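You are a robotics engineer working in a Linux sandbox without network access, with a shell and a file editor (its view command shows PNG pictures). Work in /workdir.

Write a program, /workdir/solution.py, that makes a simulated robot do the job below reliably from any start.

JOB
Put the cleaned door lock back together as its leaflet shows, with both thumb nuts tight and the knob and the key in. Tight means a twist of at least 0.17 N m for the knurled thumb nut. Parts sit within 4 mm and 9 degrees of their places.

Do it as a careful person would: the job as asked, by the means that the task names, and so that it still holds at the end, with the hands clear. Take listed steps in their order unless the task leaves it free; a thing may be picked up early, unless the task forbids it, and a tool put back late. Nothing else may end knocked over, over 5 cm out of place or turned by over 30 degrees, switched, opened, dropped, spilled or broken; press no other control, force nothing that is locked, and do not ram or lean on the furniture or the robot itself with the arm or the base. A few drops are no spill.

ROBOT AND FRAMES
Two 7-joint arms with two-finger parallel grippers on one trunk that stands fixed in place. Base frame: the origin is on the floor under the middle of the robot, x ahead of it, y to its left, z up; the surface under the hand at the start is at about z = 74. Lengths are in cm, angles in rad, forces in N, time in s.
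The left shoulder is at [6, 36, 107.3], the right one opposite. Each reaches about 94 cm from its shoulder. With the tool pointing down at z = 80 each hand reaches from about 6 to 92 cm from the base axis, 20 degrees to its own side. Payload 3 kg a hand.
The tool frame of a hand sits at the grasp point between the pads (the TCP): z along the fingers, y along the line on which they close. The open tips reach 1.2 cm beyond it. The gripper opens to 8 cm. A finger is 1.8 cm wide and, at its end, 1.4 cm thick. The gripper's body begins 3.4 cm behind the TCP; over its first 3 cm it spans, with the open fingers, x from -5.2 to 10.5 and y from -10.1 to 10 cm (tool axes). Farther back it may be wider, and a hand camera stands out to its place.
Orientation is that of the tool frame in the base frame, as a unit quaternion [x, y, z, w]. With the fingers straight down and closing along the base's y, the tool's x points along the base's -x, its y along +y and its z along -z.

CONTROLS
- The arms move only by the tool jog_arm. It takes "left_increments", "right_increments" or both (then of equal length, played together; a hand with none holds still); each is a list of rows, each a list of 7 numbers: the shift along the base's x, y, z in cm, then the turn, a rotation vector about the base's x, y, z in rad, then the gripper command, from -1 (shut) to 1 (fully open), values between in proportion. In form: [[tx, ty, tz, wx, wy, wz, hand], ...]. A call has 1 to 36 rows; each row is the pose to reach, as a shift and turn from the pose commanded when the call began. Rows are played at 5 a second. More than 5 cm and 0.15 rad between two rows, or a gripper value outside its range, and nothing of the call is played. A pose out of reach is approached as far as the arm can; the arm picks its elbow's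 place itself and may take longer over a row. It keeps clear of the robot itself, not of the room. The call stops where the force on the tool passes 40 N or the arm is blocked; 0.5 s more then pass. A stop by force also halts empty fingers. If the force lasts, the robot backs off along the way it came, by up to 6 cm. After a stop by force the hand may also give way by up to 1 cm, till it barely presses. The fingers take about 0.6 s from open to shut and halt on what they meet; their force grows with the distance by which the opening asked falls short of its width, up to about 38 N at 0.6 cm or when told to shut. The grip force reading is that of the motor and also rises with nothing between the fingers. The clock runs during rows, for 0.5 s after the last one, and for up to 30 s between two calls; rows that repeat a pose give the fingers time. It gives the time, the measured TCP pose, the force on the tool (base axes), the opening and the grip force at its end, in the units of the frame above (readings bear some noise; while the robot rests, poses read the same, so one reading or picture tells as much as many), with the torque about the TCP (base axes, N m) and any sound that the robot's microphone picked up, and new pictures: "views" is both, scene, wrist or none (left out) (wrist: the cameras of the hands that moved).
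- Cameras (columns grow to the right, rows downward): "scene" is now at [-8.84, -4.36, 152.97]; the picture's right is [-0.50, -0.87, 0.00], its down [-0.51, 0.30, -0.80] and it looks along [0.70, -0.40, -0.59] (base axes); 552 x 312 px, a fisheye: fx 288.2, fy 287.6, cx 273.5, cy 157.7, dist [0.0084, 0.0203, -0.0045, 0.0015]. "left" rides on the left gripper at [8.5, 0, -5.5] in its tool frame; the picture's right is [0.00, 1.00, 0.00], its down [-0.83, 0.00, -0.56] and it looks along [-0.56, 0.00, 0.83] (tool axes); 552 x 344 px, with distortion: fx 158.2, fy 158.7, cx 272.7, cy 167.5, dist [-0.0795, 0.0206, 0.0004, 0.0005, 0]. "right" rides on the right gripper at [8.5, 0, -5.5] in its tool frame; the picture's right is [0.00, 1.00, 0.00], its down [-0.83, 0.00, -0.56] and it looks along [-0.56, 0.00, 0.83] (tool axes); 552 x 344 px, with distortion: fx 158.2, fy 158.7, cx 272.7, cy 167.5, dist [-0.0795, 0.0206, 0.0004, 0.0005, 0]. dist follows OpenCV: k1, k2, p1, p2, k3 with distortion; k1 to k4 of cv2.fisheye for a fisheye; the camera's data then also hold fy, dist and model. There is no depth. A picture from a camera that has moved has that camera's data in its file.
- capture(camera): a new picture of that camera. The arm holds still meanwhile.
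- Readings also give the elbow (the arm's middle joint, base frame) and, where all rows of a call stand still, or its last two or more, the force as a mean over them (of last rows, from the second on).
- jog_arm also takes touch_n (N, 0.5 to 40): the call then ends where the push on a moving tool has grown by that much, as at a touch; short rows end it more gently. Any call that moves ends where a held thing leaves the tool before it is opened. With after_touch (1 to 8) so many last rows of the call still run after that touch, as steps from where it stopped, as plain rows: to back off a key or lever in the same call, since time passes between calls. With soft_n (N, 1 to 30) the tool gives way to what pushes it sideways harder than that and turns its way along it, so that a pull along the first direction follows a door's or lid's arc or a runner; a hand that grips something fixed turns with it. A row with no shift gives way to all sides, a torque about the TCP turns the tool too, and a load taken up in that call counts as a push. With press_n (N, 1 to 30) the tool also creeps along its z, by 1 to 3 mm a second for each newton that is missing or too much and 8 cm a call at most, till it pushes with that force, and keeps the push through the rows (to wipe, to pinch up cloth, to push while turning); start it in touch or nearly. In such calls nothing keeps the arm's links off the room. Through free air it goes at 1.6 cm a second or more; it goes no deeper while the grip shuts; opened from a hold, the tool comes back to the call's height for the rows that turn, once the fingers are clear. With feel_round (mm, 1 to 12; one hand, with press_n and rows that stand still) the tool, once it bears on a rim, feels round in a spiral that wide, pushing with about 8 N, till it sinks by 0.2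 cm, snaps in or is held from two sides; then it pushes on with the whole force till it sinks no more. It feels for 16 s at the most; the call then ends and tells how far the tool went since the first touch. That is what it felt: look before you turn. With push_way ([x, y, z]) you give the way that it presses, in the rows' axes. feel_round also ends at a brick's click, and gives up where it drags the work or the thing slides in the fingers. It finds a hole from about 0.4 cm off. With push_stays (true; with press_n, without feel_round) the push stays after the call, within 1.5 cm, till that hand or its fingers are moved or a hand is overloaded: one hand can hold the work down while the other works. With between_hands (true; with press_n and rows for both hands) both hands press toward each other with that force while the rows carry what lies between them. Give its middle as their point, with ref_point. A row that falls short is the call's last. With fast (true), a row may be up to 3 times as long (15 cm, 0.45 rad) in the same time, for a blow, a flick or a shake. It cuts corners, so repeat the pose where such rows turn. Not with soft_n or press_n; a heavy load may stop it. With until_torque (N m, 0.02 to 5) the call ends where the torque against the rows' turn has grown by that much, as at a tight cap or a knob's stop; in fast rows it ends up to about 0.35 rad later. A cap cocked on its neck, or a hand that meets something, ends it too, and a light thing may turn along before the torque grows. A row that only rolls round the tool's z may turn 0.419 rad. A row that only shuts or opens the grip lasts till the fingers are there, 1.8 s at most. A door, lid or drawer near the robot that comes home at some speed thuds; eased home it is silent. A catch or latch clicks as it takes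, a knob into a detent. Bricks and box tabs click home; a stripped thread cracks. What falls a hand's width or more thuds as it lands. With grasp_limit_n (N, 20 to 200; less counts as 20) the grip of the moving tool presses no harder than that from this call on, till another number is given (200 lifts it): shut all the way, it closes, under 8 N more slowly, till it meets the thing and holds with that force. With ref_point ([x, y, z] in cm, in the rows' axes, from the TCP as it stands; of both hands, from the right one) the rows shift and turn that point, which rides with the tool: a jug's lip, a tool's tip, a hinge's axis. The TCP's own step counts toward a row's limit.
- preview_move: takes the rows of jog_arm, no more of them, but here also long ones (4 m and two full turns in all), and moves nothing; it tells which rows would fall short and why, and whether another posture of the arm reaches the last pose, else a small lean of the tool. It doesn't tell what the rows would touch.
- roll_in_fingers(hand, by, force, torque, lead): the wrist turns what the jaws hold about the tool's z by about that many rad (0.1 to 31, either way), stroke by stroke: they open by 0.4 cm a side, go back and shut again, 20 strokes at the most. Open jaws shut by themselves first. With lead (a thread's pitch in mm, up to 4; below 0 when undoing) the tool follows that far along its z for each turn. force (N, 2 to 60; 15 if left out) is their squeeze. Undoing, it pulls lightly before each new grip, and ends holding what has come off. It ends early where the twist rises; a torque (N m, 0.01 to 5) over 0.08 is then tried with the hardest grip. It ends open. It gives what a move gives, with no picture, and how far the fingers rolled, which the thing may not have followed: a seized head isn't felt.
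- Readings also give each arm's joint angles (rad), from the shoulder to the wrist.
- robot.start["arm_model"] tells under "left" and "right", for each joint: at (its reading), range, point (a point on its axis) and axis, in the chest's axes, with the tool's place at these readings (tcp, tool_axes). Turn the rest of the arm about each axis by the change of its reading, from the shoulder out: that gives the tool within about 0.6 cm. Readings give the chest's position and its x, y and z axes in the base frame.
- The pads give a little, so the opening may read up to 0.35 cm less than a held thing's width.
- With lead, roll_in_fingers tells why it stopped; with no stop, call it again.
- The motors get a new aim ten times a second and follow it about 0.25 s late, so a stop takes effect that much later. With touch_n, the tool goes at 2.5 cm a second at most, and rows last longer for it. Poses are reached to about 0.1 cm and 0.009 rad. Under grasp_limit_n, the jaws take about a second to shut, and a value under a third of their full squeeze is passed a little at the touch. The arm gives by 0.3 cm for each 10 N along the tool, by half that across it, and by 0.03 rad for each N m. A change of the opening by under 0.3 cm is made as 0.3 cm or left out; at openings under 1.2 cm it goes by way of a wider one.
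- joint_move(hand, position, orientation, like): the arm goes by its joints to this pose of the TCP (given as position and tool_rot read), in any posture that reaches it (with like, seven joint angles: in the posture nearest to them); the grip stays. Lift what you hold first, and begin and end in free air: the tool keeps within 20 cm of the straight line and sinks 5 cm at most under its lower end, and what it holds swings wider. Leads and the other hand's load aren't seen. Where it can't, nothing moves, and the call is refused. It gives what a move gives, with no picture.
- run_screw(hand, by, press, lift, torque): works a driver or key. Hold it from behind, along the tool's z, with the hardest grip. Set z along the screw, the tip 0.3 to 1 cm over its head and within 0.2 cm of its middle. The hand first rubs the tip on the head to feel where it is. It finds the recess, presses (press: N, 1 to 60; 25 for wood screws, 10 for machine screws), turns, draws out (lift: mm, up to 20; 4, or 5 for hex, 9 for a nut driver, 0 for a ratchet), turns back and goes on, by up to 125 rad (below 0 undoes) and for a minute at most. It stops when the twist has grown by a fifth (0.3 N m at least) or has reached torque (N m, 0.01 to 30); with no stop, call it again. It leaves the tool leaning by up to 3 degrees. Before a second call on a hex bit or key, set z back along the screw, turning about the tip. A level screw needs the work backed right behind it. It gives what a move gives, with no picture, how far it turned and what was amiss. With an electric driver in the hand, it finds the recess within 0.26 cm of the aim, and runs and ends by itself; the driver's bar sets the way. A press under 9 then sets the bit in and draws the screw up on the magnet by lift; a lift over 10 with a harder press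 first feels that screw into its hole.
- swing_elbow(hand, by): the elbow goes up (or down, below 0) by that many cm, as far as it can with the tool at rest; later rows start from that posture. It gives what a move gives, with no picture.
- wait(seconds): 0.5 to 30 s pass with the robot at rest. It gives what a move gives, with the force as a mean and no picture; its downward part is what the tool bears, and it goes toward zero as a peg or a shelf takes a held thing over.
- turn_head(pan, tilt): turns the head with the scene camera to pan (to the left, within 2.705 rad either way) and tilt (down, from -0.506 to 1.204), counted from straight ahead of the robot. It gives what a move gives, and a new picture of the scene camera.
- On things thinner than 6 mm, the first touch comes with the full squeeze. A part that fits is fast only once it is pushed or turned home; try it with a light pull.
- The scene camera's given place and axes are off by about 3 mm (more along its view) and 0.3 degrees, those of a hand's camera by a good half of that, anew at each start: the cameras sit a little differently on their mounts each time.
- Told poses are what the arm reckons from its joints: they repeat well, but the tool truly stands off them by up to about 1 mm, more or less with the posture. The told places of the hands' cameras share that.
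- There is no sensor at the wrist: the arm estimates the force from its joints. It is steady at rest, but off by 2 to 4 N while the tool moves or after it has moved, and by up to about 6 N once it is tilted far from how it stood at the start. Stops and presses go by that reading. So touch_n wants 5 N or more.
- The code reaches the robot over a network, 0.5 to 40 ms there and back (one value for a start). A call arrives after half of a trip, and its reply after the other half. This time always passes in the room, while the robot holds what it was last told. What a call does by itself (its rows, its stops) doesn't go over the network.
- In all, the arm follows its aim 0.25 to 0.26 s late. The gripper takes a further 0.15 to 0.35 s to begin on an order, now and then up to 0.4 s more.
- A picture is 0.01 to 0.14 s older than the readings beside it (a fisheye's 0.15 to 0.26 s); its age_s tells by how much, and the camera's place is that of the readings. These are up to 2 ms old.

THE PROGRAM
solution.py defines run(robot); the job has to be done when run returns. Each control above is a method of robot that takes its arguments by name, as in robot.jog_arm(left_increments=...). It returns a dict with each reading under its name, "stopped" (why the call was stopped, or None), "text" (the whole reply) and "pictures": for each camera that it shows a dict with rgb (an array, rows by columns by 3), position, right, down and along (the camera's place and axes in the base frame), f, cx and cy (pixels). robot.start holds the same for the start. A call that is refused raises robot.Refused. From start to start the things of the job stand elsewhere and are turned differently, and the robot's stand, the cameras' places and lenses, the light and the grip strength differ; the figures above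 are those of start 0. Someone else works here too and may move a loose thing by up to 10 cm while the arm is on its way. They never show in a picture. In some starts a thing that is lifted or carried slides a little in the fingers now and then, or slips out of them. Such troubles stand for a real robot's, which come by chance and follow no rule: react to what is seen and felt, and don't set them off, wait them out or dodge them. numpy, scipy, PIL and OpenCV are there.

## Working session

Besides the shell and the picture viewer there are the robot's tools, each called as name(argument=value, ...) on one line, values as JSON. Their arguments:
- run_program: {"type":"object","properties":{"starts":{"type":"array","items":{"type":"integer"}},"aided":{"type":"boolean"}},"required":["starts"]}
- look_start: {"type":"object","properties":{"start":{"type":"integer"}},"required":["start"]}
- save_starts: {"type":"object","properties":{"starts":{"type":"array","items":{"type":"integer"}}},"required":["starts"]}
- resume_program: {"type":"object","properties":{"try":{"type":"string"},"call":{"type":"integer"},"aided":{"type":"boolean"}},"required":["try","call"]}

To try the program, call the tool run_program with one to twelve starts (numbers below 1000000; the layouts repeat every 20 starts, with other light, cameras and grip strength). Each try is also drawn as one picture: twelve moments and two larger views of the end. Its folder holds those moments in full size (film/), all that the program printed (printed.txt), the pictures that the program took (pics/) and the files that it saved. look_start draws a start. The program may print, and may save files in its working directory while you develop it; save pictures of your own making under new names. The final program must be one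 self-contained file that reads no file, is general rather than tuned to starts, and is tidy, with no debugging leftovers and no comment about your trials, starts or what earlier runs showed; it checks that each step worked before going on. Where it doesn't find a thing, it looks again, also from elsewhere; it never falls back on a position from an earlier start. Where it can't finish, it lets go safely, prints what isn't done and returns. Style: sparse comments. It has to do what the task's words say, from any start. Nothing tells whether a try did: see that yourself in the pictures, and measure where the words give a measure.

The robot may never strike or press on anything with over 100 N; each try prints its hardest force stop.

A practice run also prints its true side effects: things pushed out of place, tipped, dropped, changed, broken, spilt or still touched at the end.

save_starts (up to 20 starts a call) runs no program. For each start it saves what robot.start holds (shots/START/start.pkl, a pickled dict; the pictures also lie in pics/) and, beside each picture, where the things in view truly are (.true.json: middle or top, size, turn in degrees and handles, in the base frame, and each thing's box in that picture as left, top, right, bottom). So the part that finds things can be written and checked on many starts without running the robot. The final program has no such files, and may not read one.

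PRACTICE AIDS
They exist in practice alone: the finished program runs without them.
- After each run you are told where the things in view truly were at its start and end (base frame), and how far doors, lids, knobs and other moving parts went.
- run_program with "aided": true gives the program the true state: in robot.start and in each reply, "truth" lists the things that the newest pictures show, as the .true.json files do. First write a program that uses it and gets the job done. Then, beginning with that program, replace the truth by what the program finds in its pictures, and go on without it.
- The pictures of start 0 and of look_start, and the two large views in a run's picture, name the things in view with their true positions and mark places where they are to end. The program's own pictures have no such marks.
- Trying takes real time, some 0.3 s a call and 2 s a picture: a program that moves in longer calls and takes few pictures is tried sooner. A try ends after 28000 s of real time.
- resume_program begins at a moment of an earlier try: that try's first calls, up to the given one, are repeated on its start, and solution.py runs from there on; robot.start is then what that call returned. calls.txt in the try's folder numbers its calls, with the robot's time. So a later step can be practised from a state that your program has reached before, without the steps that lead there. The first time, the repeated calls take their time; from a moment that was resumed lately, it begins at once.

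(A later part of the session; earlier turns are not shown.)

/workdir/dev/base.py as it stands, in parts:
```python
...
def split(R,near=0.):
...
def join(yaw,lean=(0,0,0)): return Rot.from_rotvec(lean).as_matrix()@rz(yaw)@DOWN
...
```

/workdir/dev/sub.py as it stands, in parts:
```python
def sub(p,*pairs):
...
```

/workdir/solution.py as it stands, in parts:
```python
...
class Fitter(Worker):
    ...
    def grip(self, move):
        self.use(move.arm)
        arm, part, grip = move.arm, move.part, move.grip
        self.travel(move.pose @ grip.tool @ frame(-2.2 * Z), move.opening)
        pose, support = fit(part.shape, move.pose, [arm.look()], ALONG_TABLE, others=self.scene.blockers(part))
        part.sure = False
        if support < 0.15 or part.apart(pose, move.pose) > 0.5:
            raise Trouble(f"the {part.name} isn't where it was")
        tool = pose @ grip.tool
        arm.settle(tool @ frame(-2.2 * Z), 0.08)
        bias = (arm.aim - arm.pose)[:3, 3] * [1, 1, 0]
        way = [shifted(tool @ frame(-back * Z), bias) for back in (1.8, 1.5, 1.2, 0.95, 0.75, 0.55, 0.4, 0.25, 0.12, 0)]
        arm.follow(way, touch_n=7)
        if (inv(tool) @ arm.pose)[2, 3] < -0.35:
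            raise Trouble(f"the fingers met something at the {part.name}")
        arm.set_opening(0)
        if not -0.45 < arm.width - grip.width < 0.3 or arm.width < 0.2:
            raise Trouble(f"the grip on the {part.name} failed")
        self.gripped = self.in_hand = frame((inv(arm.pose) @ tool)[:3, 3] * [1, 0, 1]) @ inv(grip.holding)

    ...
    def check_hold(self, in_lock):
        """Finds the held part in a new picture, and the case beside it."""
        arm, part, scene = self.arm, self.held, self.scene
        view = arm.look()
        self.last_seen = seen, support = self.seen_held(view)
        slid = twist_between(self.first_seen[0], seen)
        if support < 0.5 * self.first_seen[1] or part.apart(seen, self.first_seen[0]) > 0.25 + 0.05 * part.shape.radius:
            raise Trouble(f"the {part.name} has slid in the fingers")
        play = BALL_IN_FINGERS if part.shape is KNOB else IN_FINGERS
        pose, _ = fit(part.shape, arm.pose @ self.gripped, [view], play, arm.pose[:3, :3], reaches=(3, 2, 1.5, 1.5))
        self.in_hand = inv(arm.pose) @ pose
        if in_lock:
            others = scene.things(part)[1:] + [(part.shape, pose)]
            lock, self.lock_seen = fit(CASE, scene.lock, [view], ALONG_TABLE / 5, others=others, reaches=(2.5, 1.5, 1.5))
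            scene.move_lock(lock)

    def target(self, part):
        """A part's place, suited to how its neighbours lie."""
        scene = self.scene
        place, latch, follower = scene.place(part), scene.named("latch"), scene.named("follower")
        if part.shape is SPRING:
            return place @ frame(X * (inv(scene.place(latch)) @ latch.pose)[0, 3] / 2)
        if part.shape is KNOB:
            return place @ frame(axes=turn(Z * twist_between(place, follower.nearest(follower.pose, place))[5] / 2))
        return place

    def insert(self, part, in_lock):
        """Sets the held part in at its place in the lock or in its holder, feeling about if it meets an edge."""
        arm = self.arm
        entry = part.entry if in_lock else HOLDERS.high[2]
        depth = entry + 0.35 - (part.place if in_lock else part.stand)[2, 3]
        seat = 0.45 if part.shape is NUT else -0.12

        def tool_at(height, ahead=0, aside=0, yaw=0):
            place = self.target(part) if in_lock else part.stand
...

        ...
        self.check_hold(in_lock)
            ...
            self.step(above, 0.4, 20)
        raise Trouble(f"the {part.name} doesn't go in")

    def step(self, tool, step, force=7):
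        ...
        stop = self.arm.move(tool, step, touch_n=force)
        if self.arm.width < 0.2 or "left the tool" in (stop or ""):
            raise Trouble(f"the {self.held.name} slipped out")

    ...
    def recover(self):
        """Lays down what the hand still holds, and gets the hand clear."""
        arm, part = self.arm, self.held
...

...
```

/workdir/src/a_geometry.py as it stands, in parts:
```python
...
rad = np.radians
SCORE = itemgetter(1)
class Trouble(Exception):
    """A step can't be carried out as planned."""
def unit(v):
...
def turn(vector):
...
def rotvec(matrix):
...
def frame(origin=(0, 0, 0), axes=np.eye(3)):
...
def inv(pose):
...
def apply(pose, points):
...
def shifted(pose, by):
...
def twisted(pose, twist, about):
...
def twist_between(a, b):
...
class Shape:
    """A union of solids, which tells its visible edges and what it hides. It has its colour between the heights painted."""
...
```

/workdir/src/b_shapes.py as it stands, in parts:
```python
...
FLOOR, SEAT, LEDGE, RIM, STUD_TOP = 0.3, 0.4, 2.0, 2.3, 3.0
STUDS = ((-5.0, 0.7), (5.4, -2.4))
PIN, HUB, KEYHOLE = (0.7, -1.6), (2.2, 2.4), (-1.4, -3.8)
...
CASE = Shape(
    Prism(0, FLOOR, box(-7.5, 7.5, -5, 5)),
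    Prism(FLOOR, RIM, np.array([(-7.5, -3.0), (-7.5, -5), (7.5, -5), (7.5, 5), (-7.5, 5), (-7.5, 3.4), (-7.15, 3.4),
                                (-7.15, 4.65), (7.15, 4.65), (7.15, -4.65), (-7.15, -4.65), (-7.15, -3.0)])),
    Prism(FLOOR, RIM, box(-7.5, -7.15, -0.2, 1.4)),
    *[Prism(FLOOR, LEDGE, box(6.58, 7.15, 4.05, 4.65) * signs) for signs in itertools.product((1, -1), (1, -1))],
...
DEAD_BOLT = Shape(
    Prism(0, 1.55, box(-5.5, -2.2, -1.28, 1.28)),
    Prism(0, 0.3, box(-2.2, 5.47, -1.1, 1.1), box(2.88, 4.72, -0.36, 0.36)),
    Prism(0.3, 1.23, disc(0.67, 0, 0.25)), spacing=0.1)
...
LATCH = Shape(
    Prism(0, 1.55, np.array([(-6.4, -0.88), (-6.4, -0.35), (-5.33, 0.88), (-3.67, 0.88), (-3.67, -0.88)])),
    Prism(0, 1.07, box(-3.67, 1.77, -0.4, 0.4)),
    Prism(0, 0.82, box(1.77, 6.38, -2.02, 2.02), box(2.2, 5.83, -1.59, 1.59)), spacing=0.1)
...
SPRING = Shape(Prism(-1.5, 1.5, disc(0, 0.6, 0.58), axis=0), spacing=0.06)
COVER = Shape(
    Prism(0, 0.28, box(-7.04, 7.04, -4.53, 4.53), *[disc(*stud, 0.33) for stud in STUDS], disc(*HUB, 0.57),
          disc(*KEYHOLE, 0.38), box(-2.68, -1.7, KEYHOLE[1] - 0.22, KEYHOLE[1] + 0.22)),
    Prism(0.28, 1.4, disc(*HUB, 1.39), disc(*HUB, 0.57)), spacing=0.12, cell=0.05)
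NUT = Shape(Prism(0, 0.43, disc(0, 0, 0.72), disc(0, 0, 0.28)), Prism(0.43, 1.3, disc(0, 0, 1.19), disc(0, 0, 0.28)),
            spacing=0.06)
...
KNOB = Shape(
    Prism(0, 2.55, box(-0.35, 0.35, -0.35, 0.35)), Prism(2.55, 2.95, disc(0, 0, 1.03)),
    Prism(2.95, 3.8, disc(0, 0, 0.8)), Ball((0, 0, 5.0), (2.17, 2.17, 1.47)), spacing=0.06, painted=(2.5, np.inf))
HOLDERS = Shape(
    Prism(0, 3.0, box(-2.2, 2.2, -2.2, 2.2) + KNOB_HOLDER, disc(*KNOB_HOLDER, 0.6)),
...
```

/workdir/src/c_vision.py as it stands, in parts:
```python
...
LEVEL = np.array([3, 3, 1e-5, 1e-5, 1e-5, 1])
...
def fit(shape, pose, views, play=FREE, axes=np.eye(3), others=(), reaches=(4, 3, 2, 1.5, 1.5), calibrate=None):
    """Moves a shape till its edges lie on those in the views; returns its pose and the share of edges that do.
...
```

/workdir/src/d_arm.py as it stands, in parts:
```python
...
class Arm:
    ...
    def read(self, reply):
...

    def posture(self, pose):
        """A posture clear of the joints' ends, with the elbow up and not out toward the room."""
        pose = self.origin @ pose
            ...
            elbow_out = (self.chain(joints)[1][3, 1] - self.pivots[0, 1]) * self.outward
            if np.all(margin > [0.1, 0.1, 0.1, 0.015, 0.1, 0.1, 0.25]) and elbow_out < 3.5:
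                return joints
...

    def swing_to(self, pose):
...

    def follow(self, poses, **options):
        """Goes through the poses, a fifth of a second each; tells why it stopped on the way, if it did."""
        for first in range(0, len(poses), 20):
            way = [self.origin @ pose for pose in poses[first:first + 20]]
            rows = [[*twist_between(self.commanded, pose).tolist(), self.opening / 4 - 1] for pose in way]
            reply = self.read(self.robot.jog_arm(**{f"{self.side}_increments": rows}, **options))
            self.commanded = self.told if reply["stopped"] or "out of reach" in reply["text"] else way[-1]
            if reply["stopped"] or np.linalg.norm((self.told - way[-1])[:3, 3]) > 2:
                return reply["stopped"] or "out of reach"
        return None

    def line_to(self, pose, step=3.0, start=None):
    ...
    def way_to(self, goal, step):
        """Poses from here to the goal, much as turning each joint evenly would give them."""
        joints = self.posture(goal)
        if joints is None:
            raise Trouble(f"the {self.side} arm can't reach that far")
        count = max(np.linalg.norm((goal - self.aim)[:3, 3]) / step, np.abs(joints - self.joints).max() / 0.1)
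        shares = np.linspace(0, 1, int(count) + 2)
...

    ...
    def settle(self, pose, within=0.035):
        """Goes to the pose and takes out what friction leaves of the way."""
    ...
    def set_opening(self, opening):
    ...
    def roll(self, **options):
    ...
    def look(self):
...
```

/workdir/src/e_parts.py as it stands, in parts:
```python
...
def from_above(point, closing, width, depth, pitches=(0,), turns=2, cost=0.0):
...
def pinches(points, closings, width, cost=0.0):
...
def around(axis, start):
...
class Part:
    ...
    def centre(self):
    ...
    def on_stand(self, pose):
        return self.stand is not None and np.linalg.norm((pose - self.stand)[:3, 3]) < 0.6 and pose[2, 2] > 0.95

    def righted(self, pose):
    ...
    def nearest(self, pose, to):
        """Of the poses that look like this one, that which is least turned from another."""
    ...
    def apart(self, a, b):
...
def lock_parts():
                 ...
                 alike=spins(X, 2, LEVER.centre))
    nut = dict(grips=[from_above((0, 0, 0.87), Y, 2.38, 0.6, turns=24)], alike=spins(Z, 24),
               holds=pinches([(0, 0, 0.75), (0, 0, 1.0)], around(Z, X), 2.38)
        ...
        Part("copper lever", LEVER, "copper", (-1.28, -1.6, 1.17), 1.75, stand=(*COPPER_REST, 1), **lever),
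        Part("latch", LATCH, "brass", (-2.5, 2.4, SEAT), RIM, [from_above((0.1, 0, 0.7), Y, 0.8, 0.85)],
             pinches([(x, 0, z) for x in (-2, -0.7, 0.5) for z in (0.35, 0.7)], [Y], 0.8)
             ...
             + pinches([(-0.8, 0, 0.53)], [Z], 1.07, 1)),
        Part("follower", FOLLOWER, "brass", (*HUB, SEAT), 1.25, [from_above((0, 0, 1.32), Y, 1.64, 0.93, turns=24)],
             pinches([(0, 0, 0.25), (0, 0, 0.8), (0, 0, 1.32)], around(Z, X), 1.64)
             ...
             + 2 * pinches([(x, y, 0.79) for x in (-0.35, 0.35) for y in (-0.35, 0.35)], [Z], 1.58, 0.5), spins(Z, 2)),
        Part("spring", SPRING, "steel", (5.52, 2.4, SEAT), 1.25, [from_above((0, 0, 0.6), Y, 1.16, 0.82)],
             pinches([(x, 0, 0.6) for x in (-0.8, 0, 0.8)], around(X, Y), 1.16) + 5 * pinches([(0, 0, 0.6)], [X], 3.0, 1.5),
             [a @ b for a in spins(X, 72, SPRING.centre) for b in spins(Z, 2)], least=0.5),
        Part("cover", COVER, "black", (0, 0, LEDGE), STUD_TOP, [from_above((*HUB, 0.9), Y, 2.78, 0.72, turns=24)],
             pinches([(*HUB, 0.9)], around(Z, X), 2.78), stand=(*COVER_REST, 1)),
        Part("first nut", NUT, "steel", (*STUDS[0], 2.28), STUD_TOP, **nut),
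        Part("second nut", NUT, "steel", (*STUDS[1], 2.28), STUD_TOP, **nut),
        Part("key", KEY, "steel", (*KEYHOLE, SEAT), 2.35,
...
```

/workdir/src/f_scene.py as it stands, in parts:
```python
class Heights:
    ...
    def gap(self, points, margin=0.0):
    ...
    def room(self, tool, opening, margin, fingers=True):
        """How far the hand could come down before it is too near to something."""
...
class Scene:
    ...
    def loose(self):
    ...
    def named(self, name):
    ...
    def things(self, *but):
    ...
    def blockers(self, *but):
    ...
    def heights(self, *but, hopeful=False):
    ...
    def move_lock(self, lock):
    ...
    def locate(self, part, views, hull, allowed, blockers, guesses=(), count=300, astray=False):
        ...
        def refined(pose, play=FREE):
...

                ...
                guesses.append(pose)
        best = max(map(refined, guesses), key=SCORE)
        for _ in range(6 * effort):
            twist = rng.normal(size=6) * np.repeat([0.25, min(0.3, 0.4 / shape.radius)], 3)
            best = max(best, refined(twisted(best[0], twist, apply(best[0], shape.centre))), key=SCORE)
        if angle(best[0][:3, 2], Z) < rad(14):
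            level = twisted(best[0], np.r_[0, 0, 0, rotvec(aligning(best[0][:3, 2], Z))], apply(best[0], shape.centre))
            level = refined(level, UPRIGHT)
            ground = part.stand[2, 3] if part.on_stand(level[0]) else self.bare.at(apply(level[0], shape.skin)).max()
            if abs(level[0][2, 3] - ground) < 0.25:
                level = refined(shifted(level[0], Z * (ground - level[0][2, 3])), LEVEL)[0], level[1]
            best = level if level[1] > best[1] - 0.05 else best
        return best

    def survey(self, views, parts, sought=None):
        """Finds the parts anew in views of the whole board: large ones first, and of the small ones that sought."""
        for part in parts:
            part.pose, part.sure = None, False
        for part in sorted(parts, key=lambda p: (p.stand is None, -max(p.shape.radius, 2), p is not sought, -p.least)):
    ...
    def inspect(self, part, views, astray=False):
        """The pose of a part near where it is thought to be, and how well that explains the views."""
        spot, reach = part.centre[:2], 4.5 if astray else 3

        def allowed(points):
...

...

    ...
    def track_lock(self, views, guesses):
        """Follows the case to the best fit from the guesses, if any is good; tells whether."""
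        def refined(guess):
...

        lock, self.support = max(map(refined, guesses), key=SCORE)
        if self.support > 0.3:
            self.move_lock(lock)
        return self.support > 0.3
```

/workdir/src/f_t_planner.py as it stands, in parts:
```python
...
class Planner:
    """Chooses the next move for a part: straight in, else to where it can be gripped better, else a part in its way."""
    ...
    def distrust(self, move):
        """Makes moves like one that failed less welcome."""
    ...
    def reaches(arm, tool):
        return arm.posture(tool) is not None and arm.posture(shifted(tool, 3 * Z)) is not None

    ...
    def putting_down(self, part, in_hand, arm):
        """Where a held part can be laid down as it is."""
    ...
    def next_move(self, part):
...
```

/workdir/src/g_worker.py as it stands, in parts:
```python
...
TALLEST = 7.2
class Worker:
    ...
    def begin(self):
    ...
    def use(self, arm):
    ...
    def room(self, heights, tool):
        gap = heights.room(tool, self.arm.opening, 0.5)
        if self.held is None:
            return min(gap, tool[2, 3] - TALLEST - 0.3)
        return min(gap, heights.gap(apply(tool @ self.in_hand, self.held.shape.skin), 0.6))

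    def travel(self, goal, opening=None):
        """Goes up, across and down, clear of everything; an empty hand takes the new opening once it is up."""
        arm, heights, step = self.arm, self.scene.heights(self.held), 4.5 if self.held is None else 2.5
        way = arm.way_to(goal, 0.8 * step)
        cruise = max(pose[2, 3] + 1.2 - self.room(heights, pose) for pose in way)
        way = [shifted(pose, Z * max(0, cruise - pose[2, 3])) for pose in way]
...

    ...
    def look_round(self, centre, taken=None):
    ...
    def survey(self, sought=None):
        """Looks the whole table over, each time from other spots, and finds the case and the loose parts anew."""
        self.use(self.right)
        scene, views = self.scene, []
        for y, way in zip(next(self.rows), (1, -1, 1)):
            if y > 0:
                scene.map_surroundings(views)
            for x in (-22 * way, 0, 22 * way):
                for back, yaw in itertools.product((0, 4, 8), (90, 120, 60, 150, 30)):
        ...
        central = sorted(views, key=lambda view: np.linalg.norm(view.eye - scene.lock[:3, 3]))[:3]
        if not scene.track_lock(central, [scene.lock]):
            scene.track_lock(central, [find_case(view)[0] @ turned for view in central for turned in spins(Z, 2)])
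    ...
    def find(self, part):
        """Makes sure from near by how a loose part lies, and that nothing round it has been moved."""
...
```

View /workdir/tmp/a.png

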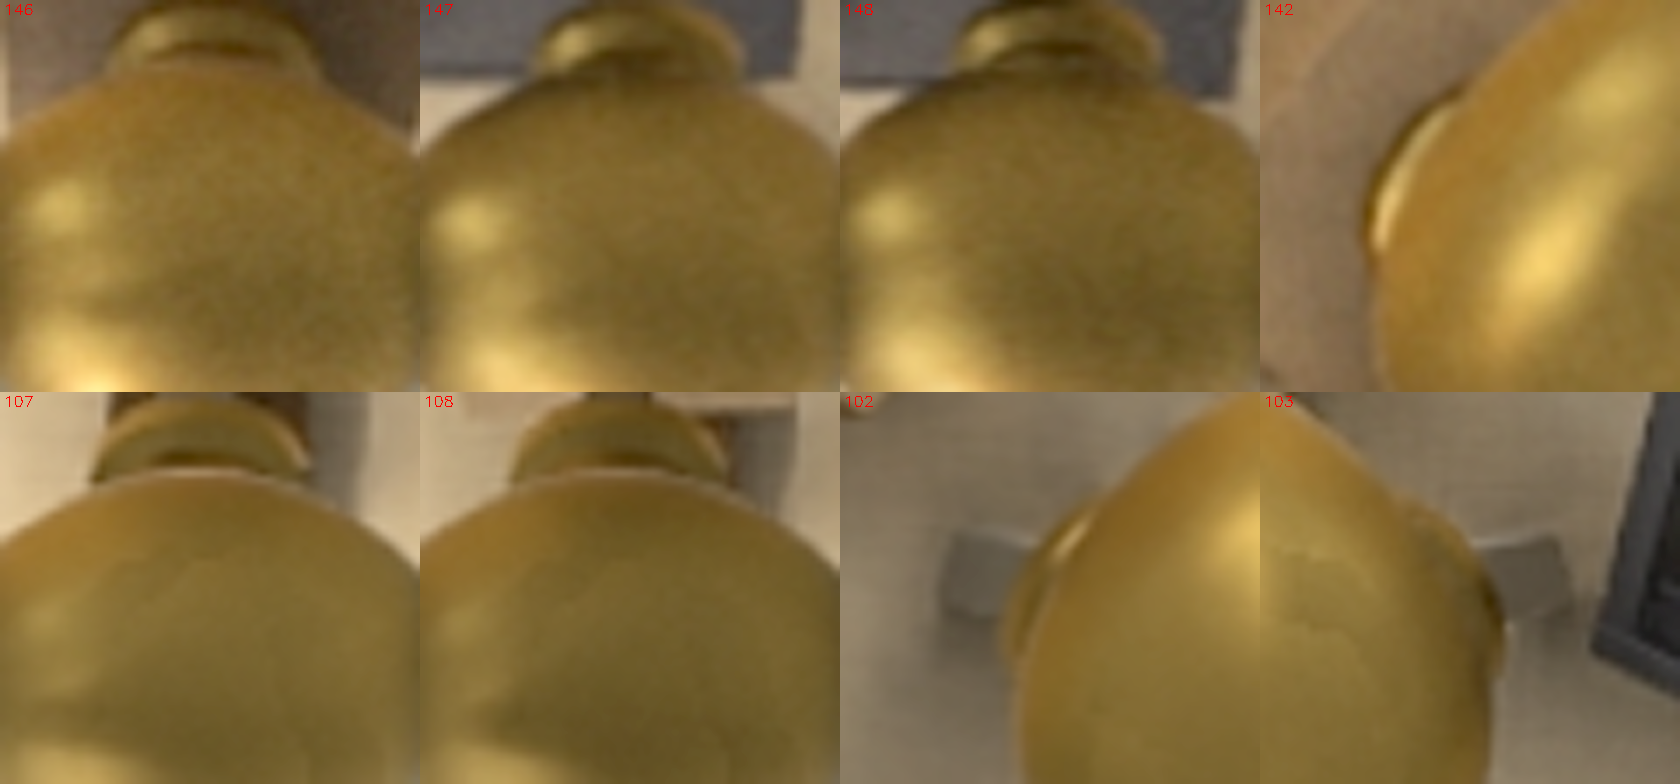

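```bash
cd /workdir
python - <<'E'
import sys; sys.path.insert(0,'dev')
from sub import sub
sub('src/d_arm.py',
'''    def posture(self, pose):
        """A posture clear of the joints' ends, with the elbow up and not out toward the room."""''',
'''    def posture(self, pose, caution=1.0):
        """A posture clear of the joints' ends, with the elbow up and not out toward the room."""''',
'''            if np.all(margin > [0.1, 0.1, 0.1, 0.015, 0.1, 0.1, 0.25]) and elbow_out < 3.5:''',
'''            if np.all(margin + 0.1 * (1 - caution) > [0.1, 0.1, 0.1, 0.015, 0.1, 0.1, 0.25]) and elbow_out < 3.5:''',
'''        for first in range(0, len(poses), 20):
            way = [self.origin @ pose for pose in poses[first:first + 20]]
            rows = [[*twist_between(self.commanded, pose).tolist(), self.opening / 4 - 1] for pose in way]
            reply = self.read(self.robot.jog_arm(**{f"{self.side}_increments": rows}, **options))
            self.commanded = self.told if reply["stopped"] or "out of reach" in reply["text"] else way[-1]
            if reply["stopped"] or np.linalg.norm((self.told - way[-1])[:3, 3]) > 2:
                return reply["stopped"] or "out of reach"
        return None
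''','''        bridge = []
        while poses:
            way = [self.origin @ pose for pose in bridge + poses[:20]]
            rows = [[*twist_between(self.commanded, pose).tolist(), self.opening / 4 - 1] for pose in way]
            reply = self.read(self.robot.jog_arm(**{f"{self.side}_increments": rows}, **options))
            short, done = "out of reach" in reply["text"], len(way)
            self.commanded = self.told if reply["stopped"] or short else way[-1]
            if short:
                done -= np.argmin([np.linalg.norm(twist_between(self.told, pose) * np.repeat([1, 10], 3)) for pose in way[::-1]])
            if reply["stopped"] or np.linalg.norm((self.told - way[done - 1])[:3, 3]) > 2.5:
                return (reply["stopped"] or "out of reach").split(";")[0]
            poses = poses[max(1, done - len(bridge)):]
            bridge = self.line_to(poses[0], 4.5)[:-1] if short and poses else []
        return None
''',
'''        joints = self.posture(goal)
        if joints is None:
            raise Trouble(f"the {self.side} arm can't reach that far")
        count =''','''        joints = next((found for found in (self.posture(goal, caution) for caution in (1, 0)) if found is not None), None)
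        if joints is None:
            raise Trouble(f"the {self.side} arm can't reach that far")
        count =''',
'''    def follow(self, poses''','''    def straighten(self, height):
        """Takes out, at a safe height, the twist that the upper arm has gathered."""
        raised = shifted(self.aim, Z * max(0, height - self.aim[2, 3]))
        joints = self.posture(raised)
        if joints is not None and abs(joints[2] - self.joints[2]) > 0.8 and not self.move(raised, 4.5, rest=0):
            self.swing_to(raised)

    def follow(self, poses''')
sub('src/b_shapes.py','''HOLDERS = Shape(''','''SPINDLE = Shape(KNOB.solids[0], spacing=0.04)
HOLDERS = Shape(''')
sub('src/e_parts.py',
'''        return self.stand is not None and np.linalg.norm((pose - self.stand)[:3, 3]) < 0.6 and pose[2, 2] > 0.95
''','''        return (self.stand is not None and np.linalg.norm((pose - self.stand)[:3, 3]) < 0.6
                and self.nearest(pose, self.stand)[:3, :3].trace() > 2.9)
''',
'''"brass", (-2.5, 2.4, SEAT)''','''"brass", (-2.54, 2.4, SEAT)''',
'''(5.52, 2.4, SEAT), 1.25, [from_above((0, 0, 0.6), Y, 1.16, 0.82)]''','''(5.5, 2.4, SEAT), 1.25, [from_above((0, 0, 0.6), Y, 1.16, 0.9)]''',
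'''(0, 0, LEDGE), STUD_TOP, [from_above((*HUB, 0.9), Y, 2.78, 0.72, turns=24)],
             pinches([(*HUB, 0.9)], around(Z, X), 2.78), stand''','''(0, 0, 2.08), STUD_TOP,
             [from_above(point, closing, width, 0.66, cost=cost) for point, closing, width, cost in balanced], balanced, stand''',
'''(*STUDS[0], 2.28)''','''(*STUDS[0], 2.36)''','''(*STUDS[1], 2.28)''','''(*STUDS[1], 2.36)''',
'''    nut = dict(''','''    # The cover hangs level only if the jaws shut along the line from its boss to its middle.
    balanced = [(np.array([*HUB, 0.9]), turn(Z * rad(by)) @ unit(np.array([*HUB, 0])), 2.78, abs(by) / 10)
                for by in (0, 10, -10, 20, -20)]
    nut = dict(''')
sub('src/f_t_planner.py','''        return arm.posture(tool) is not None and arm.posture(shifted(tool, 3 * Z)) is not None''',
'''        return all(arm.posture(pose) is not None for pose in (tool, shifted(tool, 3 * Z), tool @ frame(-2.2 * Z)))''')
sub('src/f_scene.py','''        lock, self.support = max(map(refined, guesses), key=SCORE)
        if self.support > 0.3:
            self.move_lock(lock)
        return self.support > 0.3
''','''        best = max(map(refined, guesses), key=SCORE)
        lock, support = max([best] + [refined(best[0] @ frame(0.35 * way)) for way in (X, -X, Y, -Y)], key=SCORE)
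        if support > 0.3:
            self.move_lock(lock)
        return support

    def seating(self, part, views):
        """How a part lies at its place, how sure that is, and whether it sits there as it should."""
        place, others = self.place(part), self.blockers(part)
        level = fit(part.shape, place, views, LEVEL, others=others)
        free = max((fit(part.shape, guess, views, others=others) for guess in (part.pose, level[0])), key=SCORE)
        pose, support = level if level[1] > free[1] - 0.05 else free
        off = apply(pose, part.shape.centre) - apply(place, part.shape.centre)
        turned = np.linalg.norm(twist_between(place, part.nearest(pose, place))[3:])
        near = np.hypot(*off[:2]) < 0.24 and abs(off[2]) < 0.3 and turned < rad(7) + 0.05 * (part.shape.radius < 2)
        return pose, support, support > 0.25 and near
''','''        """Follows the case to the best fit from the guesses, if any is good; tells whether."""''',
'''        """Follows the case to the best fit from the guesses, if that is good; tells how good."""''',
'''        spot, reach = part.centre[:2], 4.5 if astray else 3
''','''        spot, reach = part.centre[:2], 7 if astray else 3
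''')
sub('src/g_worker.py','''        if not scene.track_lock(central, [scene.lock]):''','''        if scene.track_lock(central, [scene.lock]) < 0.3:''',
'''        return min(gap, heights.gap(apply(tool @ self.in_hand, self.held.shape.skin), 0.6))
''','''        points = apply(tool @ self.in_hand, self.held.shape.skin)
        return min(gap, heights.gap(points, 0.6) - 0.08 * self.held.shape.radius, points[:, 2].min() - 1.5)
''',
'''        way = arm.way_to(goal, 0.8 * step)
''','''        if self.held is None:
            arm.straighten(TALLEST + 6)
        way = arm.way_to(goal, 0.8 * step)
''',
'''        self.use(self.right)
        scene = self.scene
        for attempt in range(6):
''','''        self.use(self.right)
        scene = self.scene
        if part.pose is None:
            self.survey()
        for attempt in range(6):
''')
E
cat > src/h_fitter.py <<'E'


# Doubts about a held part, in the tool's axes.
IN_FINGERS = np.array([0.03, 0.01, 0.003, 0.002, 0.004, 0.002])
ROUND_IN_FINGERS = {COVER: np.array([0.03, 0.01, 0.003, 0.004, 0.004, 0.015]),
                    KNOB: np.array([0.03, 0.01, 0.003, 0.02, 0.02, 0.03])}
SLIDING = np.array([0.03, 0.01, 0.2, 0.003, 0.1, 0.003])
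SPINNING = np.array([0.1, 0.1, 0.01, 1e-4, 1e-4, 0.1])
ALONG_TABLE = np.array([0.1, 0.1, 1e-5, 1e-5, 1e-5, 0.01])
FEELING = ((0, 0), (0.1, 0), (-0.1, 0), (0, 0.09), (0, -0.09), (0.2, 0), (-0.2, 0))
FEELING_FOR_NOTCH = ((0, 0), (0, 0.1), (0, -0.1), (0.15, 0), (-0.15, 0), (0, 0.2), (0, -0.2))
TIGHT, PITCH = 0.22, 1.0


class Fitter(Worker):
    """Picks the parts up and puts them in. gripped is the held part's pose in the tool frame, in_hand the same as last seen."""

    def __init__(self, robot):
        super().__init__(robot)
        self.planner = Planner(self.scene, self.right, self.left)
        self.gripped = None

    def grip(self, move):
        self.use(move.arm)
        arm, part, grip = move.arm, move.part, move.grip
        self.travel(move.pose @ grip.tool @ frame(-2.2 * Z), move.opening)
        pose, support = fit(part.shape, move.pose, [arm.look()], ALONG_TABLE, others=self.scene.blockers(part))
        part.sure = False
        if support < 0.15 or part.apart(pose, move.pose) > 0.5:
            raise Trouble(f"the {part.name} isn't where it was")
        tool = pose @ grip.tool
        arm.settle(tool @ frame(-2.2 * Z), 0.08)
        bias = np.clip((arm.aim - arm.pose)[:3, 3], -0.15, 0.15) * [1, 1, 0]
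        way = [shifted(tool @ frame(-back * Z), bias) for back in (1.8, 1.5, 1.2, 0.95, 0.75, 0.55, 0.4, 0.25, 0.12, 0)]
        arm.follow(way, touch_n=7)
        if np.abs((inv(tool) @ arm.pose)[:3, 3]).max() > 0.35:
            raise Trouble(f"the fingers didn't get down to the {part.name}")
        arm.set_opening(0)
        if not -0.45 < arm.width - grip.width < 0.3 or arm.width < 0.2:
            raise Trouble(f"the grip on the {part.name} failed")
        self.gripped = self.in_hand = frame((inv(arm.pose) @ tool)[:3, 3] * [1, 0, 1]) @ inv(grip.holding)

    def step(self, tool, step, force=7):
        """Goes straight to a pose or to a touch on the way, with the part still in the fingers; tells whether it touched."""
        stop = self.arm.move(tool, step, touch_n=force)
        if self.arm.width < 0.2 or "left the tool" in (stop or ""):
            raise Trouble(f"the {self.held.name} slipped out")
        return bool(stop)

    def lift(self, part):
        self.held = part
        sunk = -self.scene.heights(part).gap(apply(part.pose, part.shape.skin), 0.3)
        if self.step(shifted(self.arm.aim, Z * max(1.6, sunk + 0.3)), 0.3, 15):
            raise Trouble(f"the {part.name} is caught")
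        self.check_hold()

    def check_hold(self):
        """Finds the held part in a new picture, which it returns."""
        part, view = self.held, self.arm.look()
        tool = view.tool

        def seen(in_hand, play, reaches=(3, 2, 1.5, 1.5)):
            pose, support = fit(part.shape, tool @ in_hand, [view], play, tool[:3, :3], reaches=reaches)
            return inv(tool) @ pose, support

        play = ROUND_IN_FINGERS.get(part.shape, IN_FINGERS)
        self.in_hand, support = seen(self.gripped, play)
        slides = [frame(Z * down, turn(Y * rad(pitch))) for down, pitch in ((0, 0), (0.5, 0), (0, 10), (0, -10), (0, 22), (0, -22))]
        slid, better = max((seen(slide @ self.gripped, SLIDING, (6, 4, 3, 2, 1.5, 1.5)) for slide in slides), key=SCORE)
        if better > max(support + 0.12, 0.35) and part.apart(slid, self.gripped) > 0.35:
            pivot = np.linalg.norm(twist_between(self.gripped, slid)[3:])
            self.gripped = self.in_hand = slid
            if pivot > rad(16) or part.shape is NUT:
                raise Trouble(f"the {part.name} has slid in the fingers")
        elif max(support, better) < 0.22:
            raise Trouble(f"the {part.name} is not in the fingers as it was taken")
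        if part.shape is KNOB:
            self.square_up(view)
        return view

    def square_up(self, view):
        """Finds the heading of the held knob's spindle."""
        held = view.tool @ self.in_hand
        guesses = [held @ frame(axes=turn(Z * rad(by))) for by in (0, 22, -22, 45)]
        fits = [fit(SPINDLE, guess, [view], SPINNING, held[:3, :3], [(KNOB, guess)], (2, 1.5, 1.5)) for guess in guesses]
        pose, support = max(fits, key=SCORE)
        if support < fits[0][1] + 0.12:
            pose, support = fits[0]
        spin = rotvec(inv(held) @ pose)[2]
        if support > 0.55 and abs(spin) > rad(9):
            self.gripped, self.in_hand = (other @ frame(axes=turn(Z * spin)) for other in (self.gripped, self.in_hand))

    def check_case(self, view):
        """Follows the case in a view past the held part."""
        scene, part = self.scene, self.held
        others = scene.things(part)[1:] + [(part.shape, view.tool @ self.in_hand)]
        lock, support = fit(CASE, scene.lock, [view], ALONG_TABLE / 5, others=others, reaches=(2.5, 1.5, 1.5))
        if support < 0.3 and part.shape is not COVER:
            lock, support = fit(CASE, scene.lock, [view], LEVEL, others=others, reaches=(8, 5, 3, 2, 1.5))
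        if support > 0.25:
            scene.move_lock(lock)
        elif part.shape is not COVER:
            self.case_lost = True
            raise Trouble("the case isn't where it was")

    def target(self, part):
        """A part's place, suited to how its neighbours lie."""
        scene = self.scene
        place, latch, follower = scene.place(part), scene.named("latch"), scene.named("follower")
        if part.shape is SPRING:
            return place @ frame(X * (inv(scene.place(latch)) @ latch.pose)[0, 3] / 2)
        if part.shape is KNOB:
            return place @ frame(axes=turn(Z * twist_between(place, follower.nearest(follower.pose, place))[5] / 2))
        return place

    def insert(self, part, in_lock):
        """Sets the held part in at its place in the lock or in its holder, feeling about if it meets an edge."""
        arm = self.arm
        depth = 0.35 + (part.entry - part.place[2, 3] if in_lock else HOLDERS.high[2] - part.stand[2, 3])
        seat, leeway = {NUT: (0.37, 0.85), COVER: (-0.2, 0.24), SPRING: (-0.12, 0.42)}.get(part.shape, (-0.12, 0.35))

        def tool_at(height, ahead=0, aside=0, yaw=0):
            place = self.target(part) if in_lock else part.stand
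            tool = place @ frame(Z * height, turn(Z * yaw)) @ inv(self.in_hand)
            return shifted(tool, unit(np.cross(tool[:3, 1], -Z)) * ahead + tool[:3, 1] * aside)

        def aim():
            view = self.check_hold()
            if in_lock:
                self.check_case(view)

        self.travel(tool_at(max(depth + 0.7, 3.2)))
        aim()
        self.step(tool_at(depth), 0.3)
        feeling = FEELING_FOR_NOTCH if part.shape in (DEAD_BOLT, LATCH) else FEELING
        for offset, yaw in itertools.product(feeling, rad([0, 8, -8] if part.shape is KNOB and in_lock else [0])):
            aim()
            arm.settle(tool_at(depth, *offset, yaw))
            above = arm.aim
            self.step(shifted(above, Z * (tool_at(seat) - above)[2, 3]), 0.09, 9)
            if (arm.pose - tool_at(leeway))[2, 3] < 0:
                return
            self.step(above, 0.4, 20)
        raise Trouble(f"the {part.name} doesn't go in")

    def set_down(self, goal):
        tool = goal @ inv(self.in_hand)
        self.travel(shifted(tool, 1.2 * Z))
        self.step(tool, 0.1, 6)

    def let_go(self, part, slack):
        arm = self.arm
        part.pose, self.held = arm.pose @ self.in_hand, None
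        arm.set_opening(max(1.5, arm.width + 0.1 + 2 * slack))
        arm.move(arm.aim @ frame(-2.5 * Z), step=0.5, rest=0)

    def tighten(self):
        """Runs the nut between the fingers down its stud, and tells whether it then takes the twist that counts as tight."""
        arm, self.held = self.arm, None
        for _ in range(6):
            stop = arm.roll(by=30, torque=TIGHT, lead=PITCH)
            if stop and "torque" not in stop:
                return False
            if stop and self.prove():
                return True
        return False

    def prove(self):
        """Turns the nut on by small steps till the twist at rest has grown enough; tells whether it did."""
        arm = self.arm

        def twist_after(by):
            arm.move(arm.aim @ frame(axes=turn(Z * by)), rest=2)
            return arm.torque[2]

        twist_after(-0.2)
        slack = twist_after(0.05)
        arm.set_opening(0)
        return arm.width > 1.9 and any(twist_after(0.012) - slack > TIGHT for _ in range(12))

    def verify(self, part):
        """Looks whether the part sits in its place, and how the others do."""
        scene = self.scene
        views = self.look_round(apply(scene.place(part), part.shape.centre))
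        yaws = rad(np.arange(0, -41, -5) if part.shape is NUT else [0])
        self.case_lost = scene.track_lock(views, [twisted(scene.lock, np.r_[0, 0, 0, Z * yaw], part.centre) for yaw in yaws]) < 0.3
        for other in scene.parts:
            if other.fitted and (other.tall or not scene.named("cover").fitted):
                pose, support, seated = scene.seating(other, views)
                other.pose, other.fitted = pose if seated else other.pose, seated or not other.tall
        pose, support, seated = scene.seating(part, views)
        part.pose = pose if support > 0.25 else part.pose
        return seated

    def carry_out(self, move):
        part = move.part
        on_stud = part.shape is NUT and np.abs((move.pose - self.scene.place(part))[:3, 3] / [0.4, 0.4, 0.9]).max() < 1
        self.grip(move)
        if not on_stud:
            self.lift(part)
        if move.goal is None:
            part.astray = True
            if not on_stud:
                self.insert(part, True)
            fast = part.shape is not NUT or self.tighten()
            self.let_go(part, 0.22 + 0.6 * (part.entry > 2.3))
            part.fitted = self.verify(part) and fast
        elif move.goal is part.stand:
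            self.insert(part, False)
            self.let_go(part, 0.8)
        else:
            self.set_down(move.goal)
            self.let_go(part, 0.5)

    def put_back(self, part):
        part.pose = self.arm.pose @ self.in_hand
        if part.tall and part.pose[2, 2] > 0.5:
            try:
                self.insert(part, False)
                return self.let_go(part, 0.8)
            except Trouble as trouble:
                print(trouble)
        if self.arm.width > 0.2:
            self.set_down(self.planner.putting_down(part, self.in_hand, self.arm))
            self.let_go(part, 0.6)

    def recover(self):
        """Lays down what the hand still holds, and gets the hand clear."""
        arm, part = self.arm, self.held
        for _ in range(2):
            if self.held is not None:
                arm.set_opening(0)
            if self.held is not None and arm.width > 0.2:
                try:
                    self.put_back(part)
                except Trouble as trouble:
                    print(trouble)
        if self.held is not None:
            pose = arm.pose @ self.in_hand
            if arm.width > 0.2:
                arm.move(shifted(arm.aim, -Z * (pose[2, 3] + 2)), 0.3, touch_n=6)
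            part.pose, part.astray, self.held = shifted(pose, -Z * pose[2, 3]), True, None
        if arm.aim[2, 3] < TALLEST or arm.opening == 0:
            arm.set_opening(max(arm.opening, arm.width + 0.6 * (arm.width > 0.2)))
            arm.move(arm.aim @ frame(-2.5 * Z), step=0.5)

    def advance(self, part):
        """Does the next thing that brings a part nearer to its place."""
        if not self.right.calibrated:
            self.begin()
        if self.case_lost:
            self.survey()
        for other in self.scene.loose:
            if not other.sure and (other.astray or other is part):
                self.find(other)
        move = self.planner.next_move(part)
        if not move.part.sure:
            return self.find(move.part)
        try:
            self.carry_out(move)
        finally:
            if move.goal is None and not part.fitted or self.held is not None or self.arm.aim[2, 3] < 2:
                self.planner.distrust(move)

    def install(self, part):
        for _ in range(14):
            try:
                self.advance(part)
            except Trouble as trouble:
                print(trouble)
                part.sure = False
                self.recover()
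            if part.fitted:
                return
        raise Trouble(f"giving up on the {part.name}")


def run(robot):
    fitter = Fitter(robot)
    scene = fitter.scene
    try:
        for _ in range(len(scene.parts) + 2):
            if scene.loose:
                fitter.install(scene.loose[0])
    except Trouble as trouble:
        print(trouble)
    fitter.withdraw()
    print(f"Not done: {', '.join(part.name for part in scene.loose)}." if scene.loose else "The lock is together.")
E
```

```text
(no output)
```

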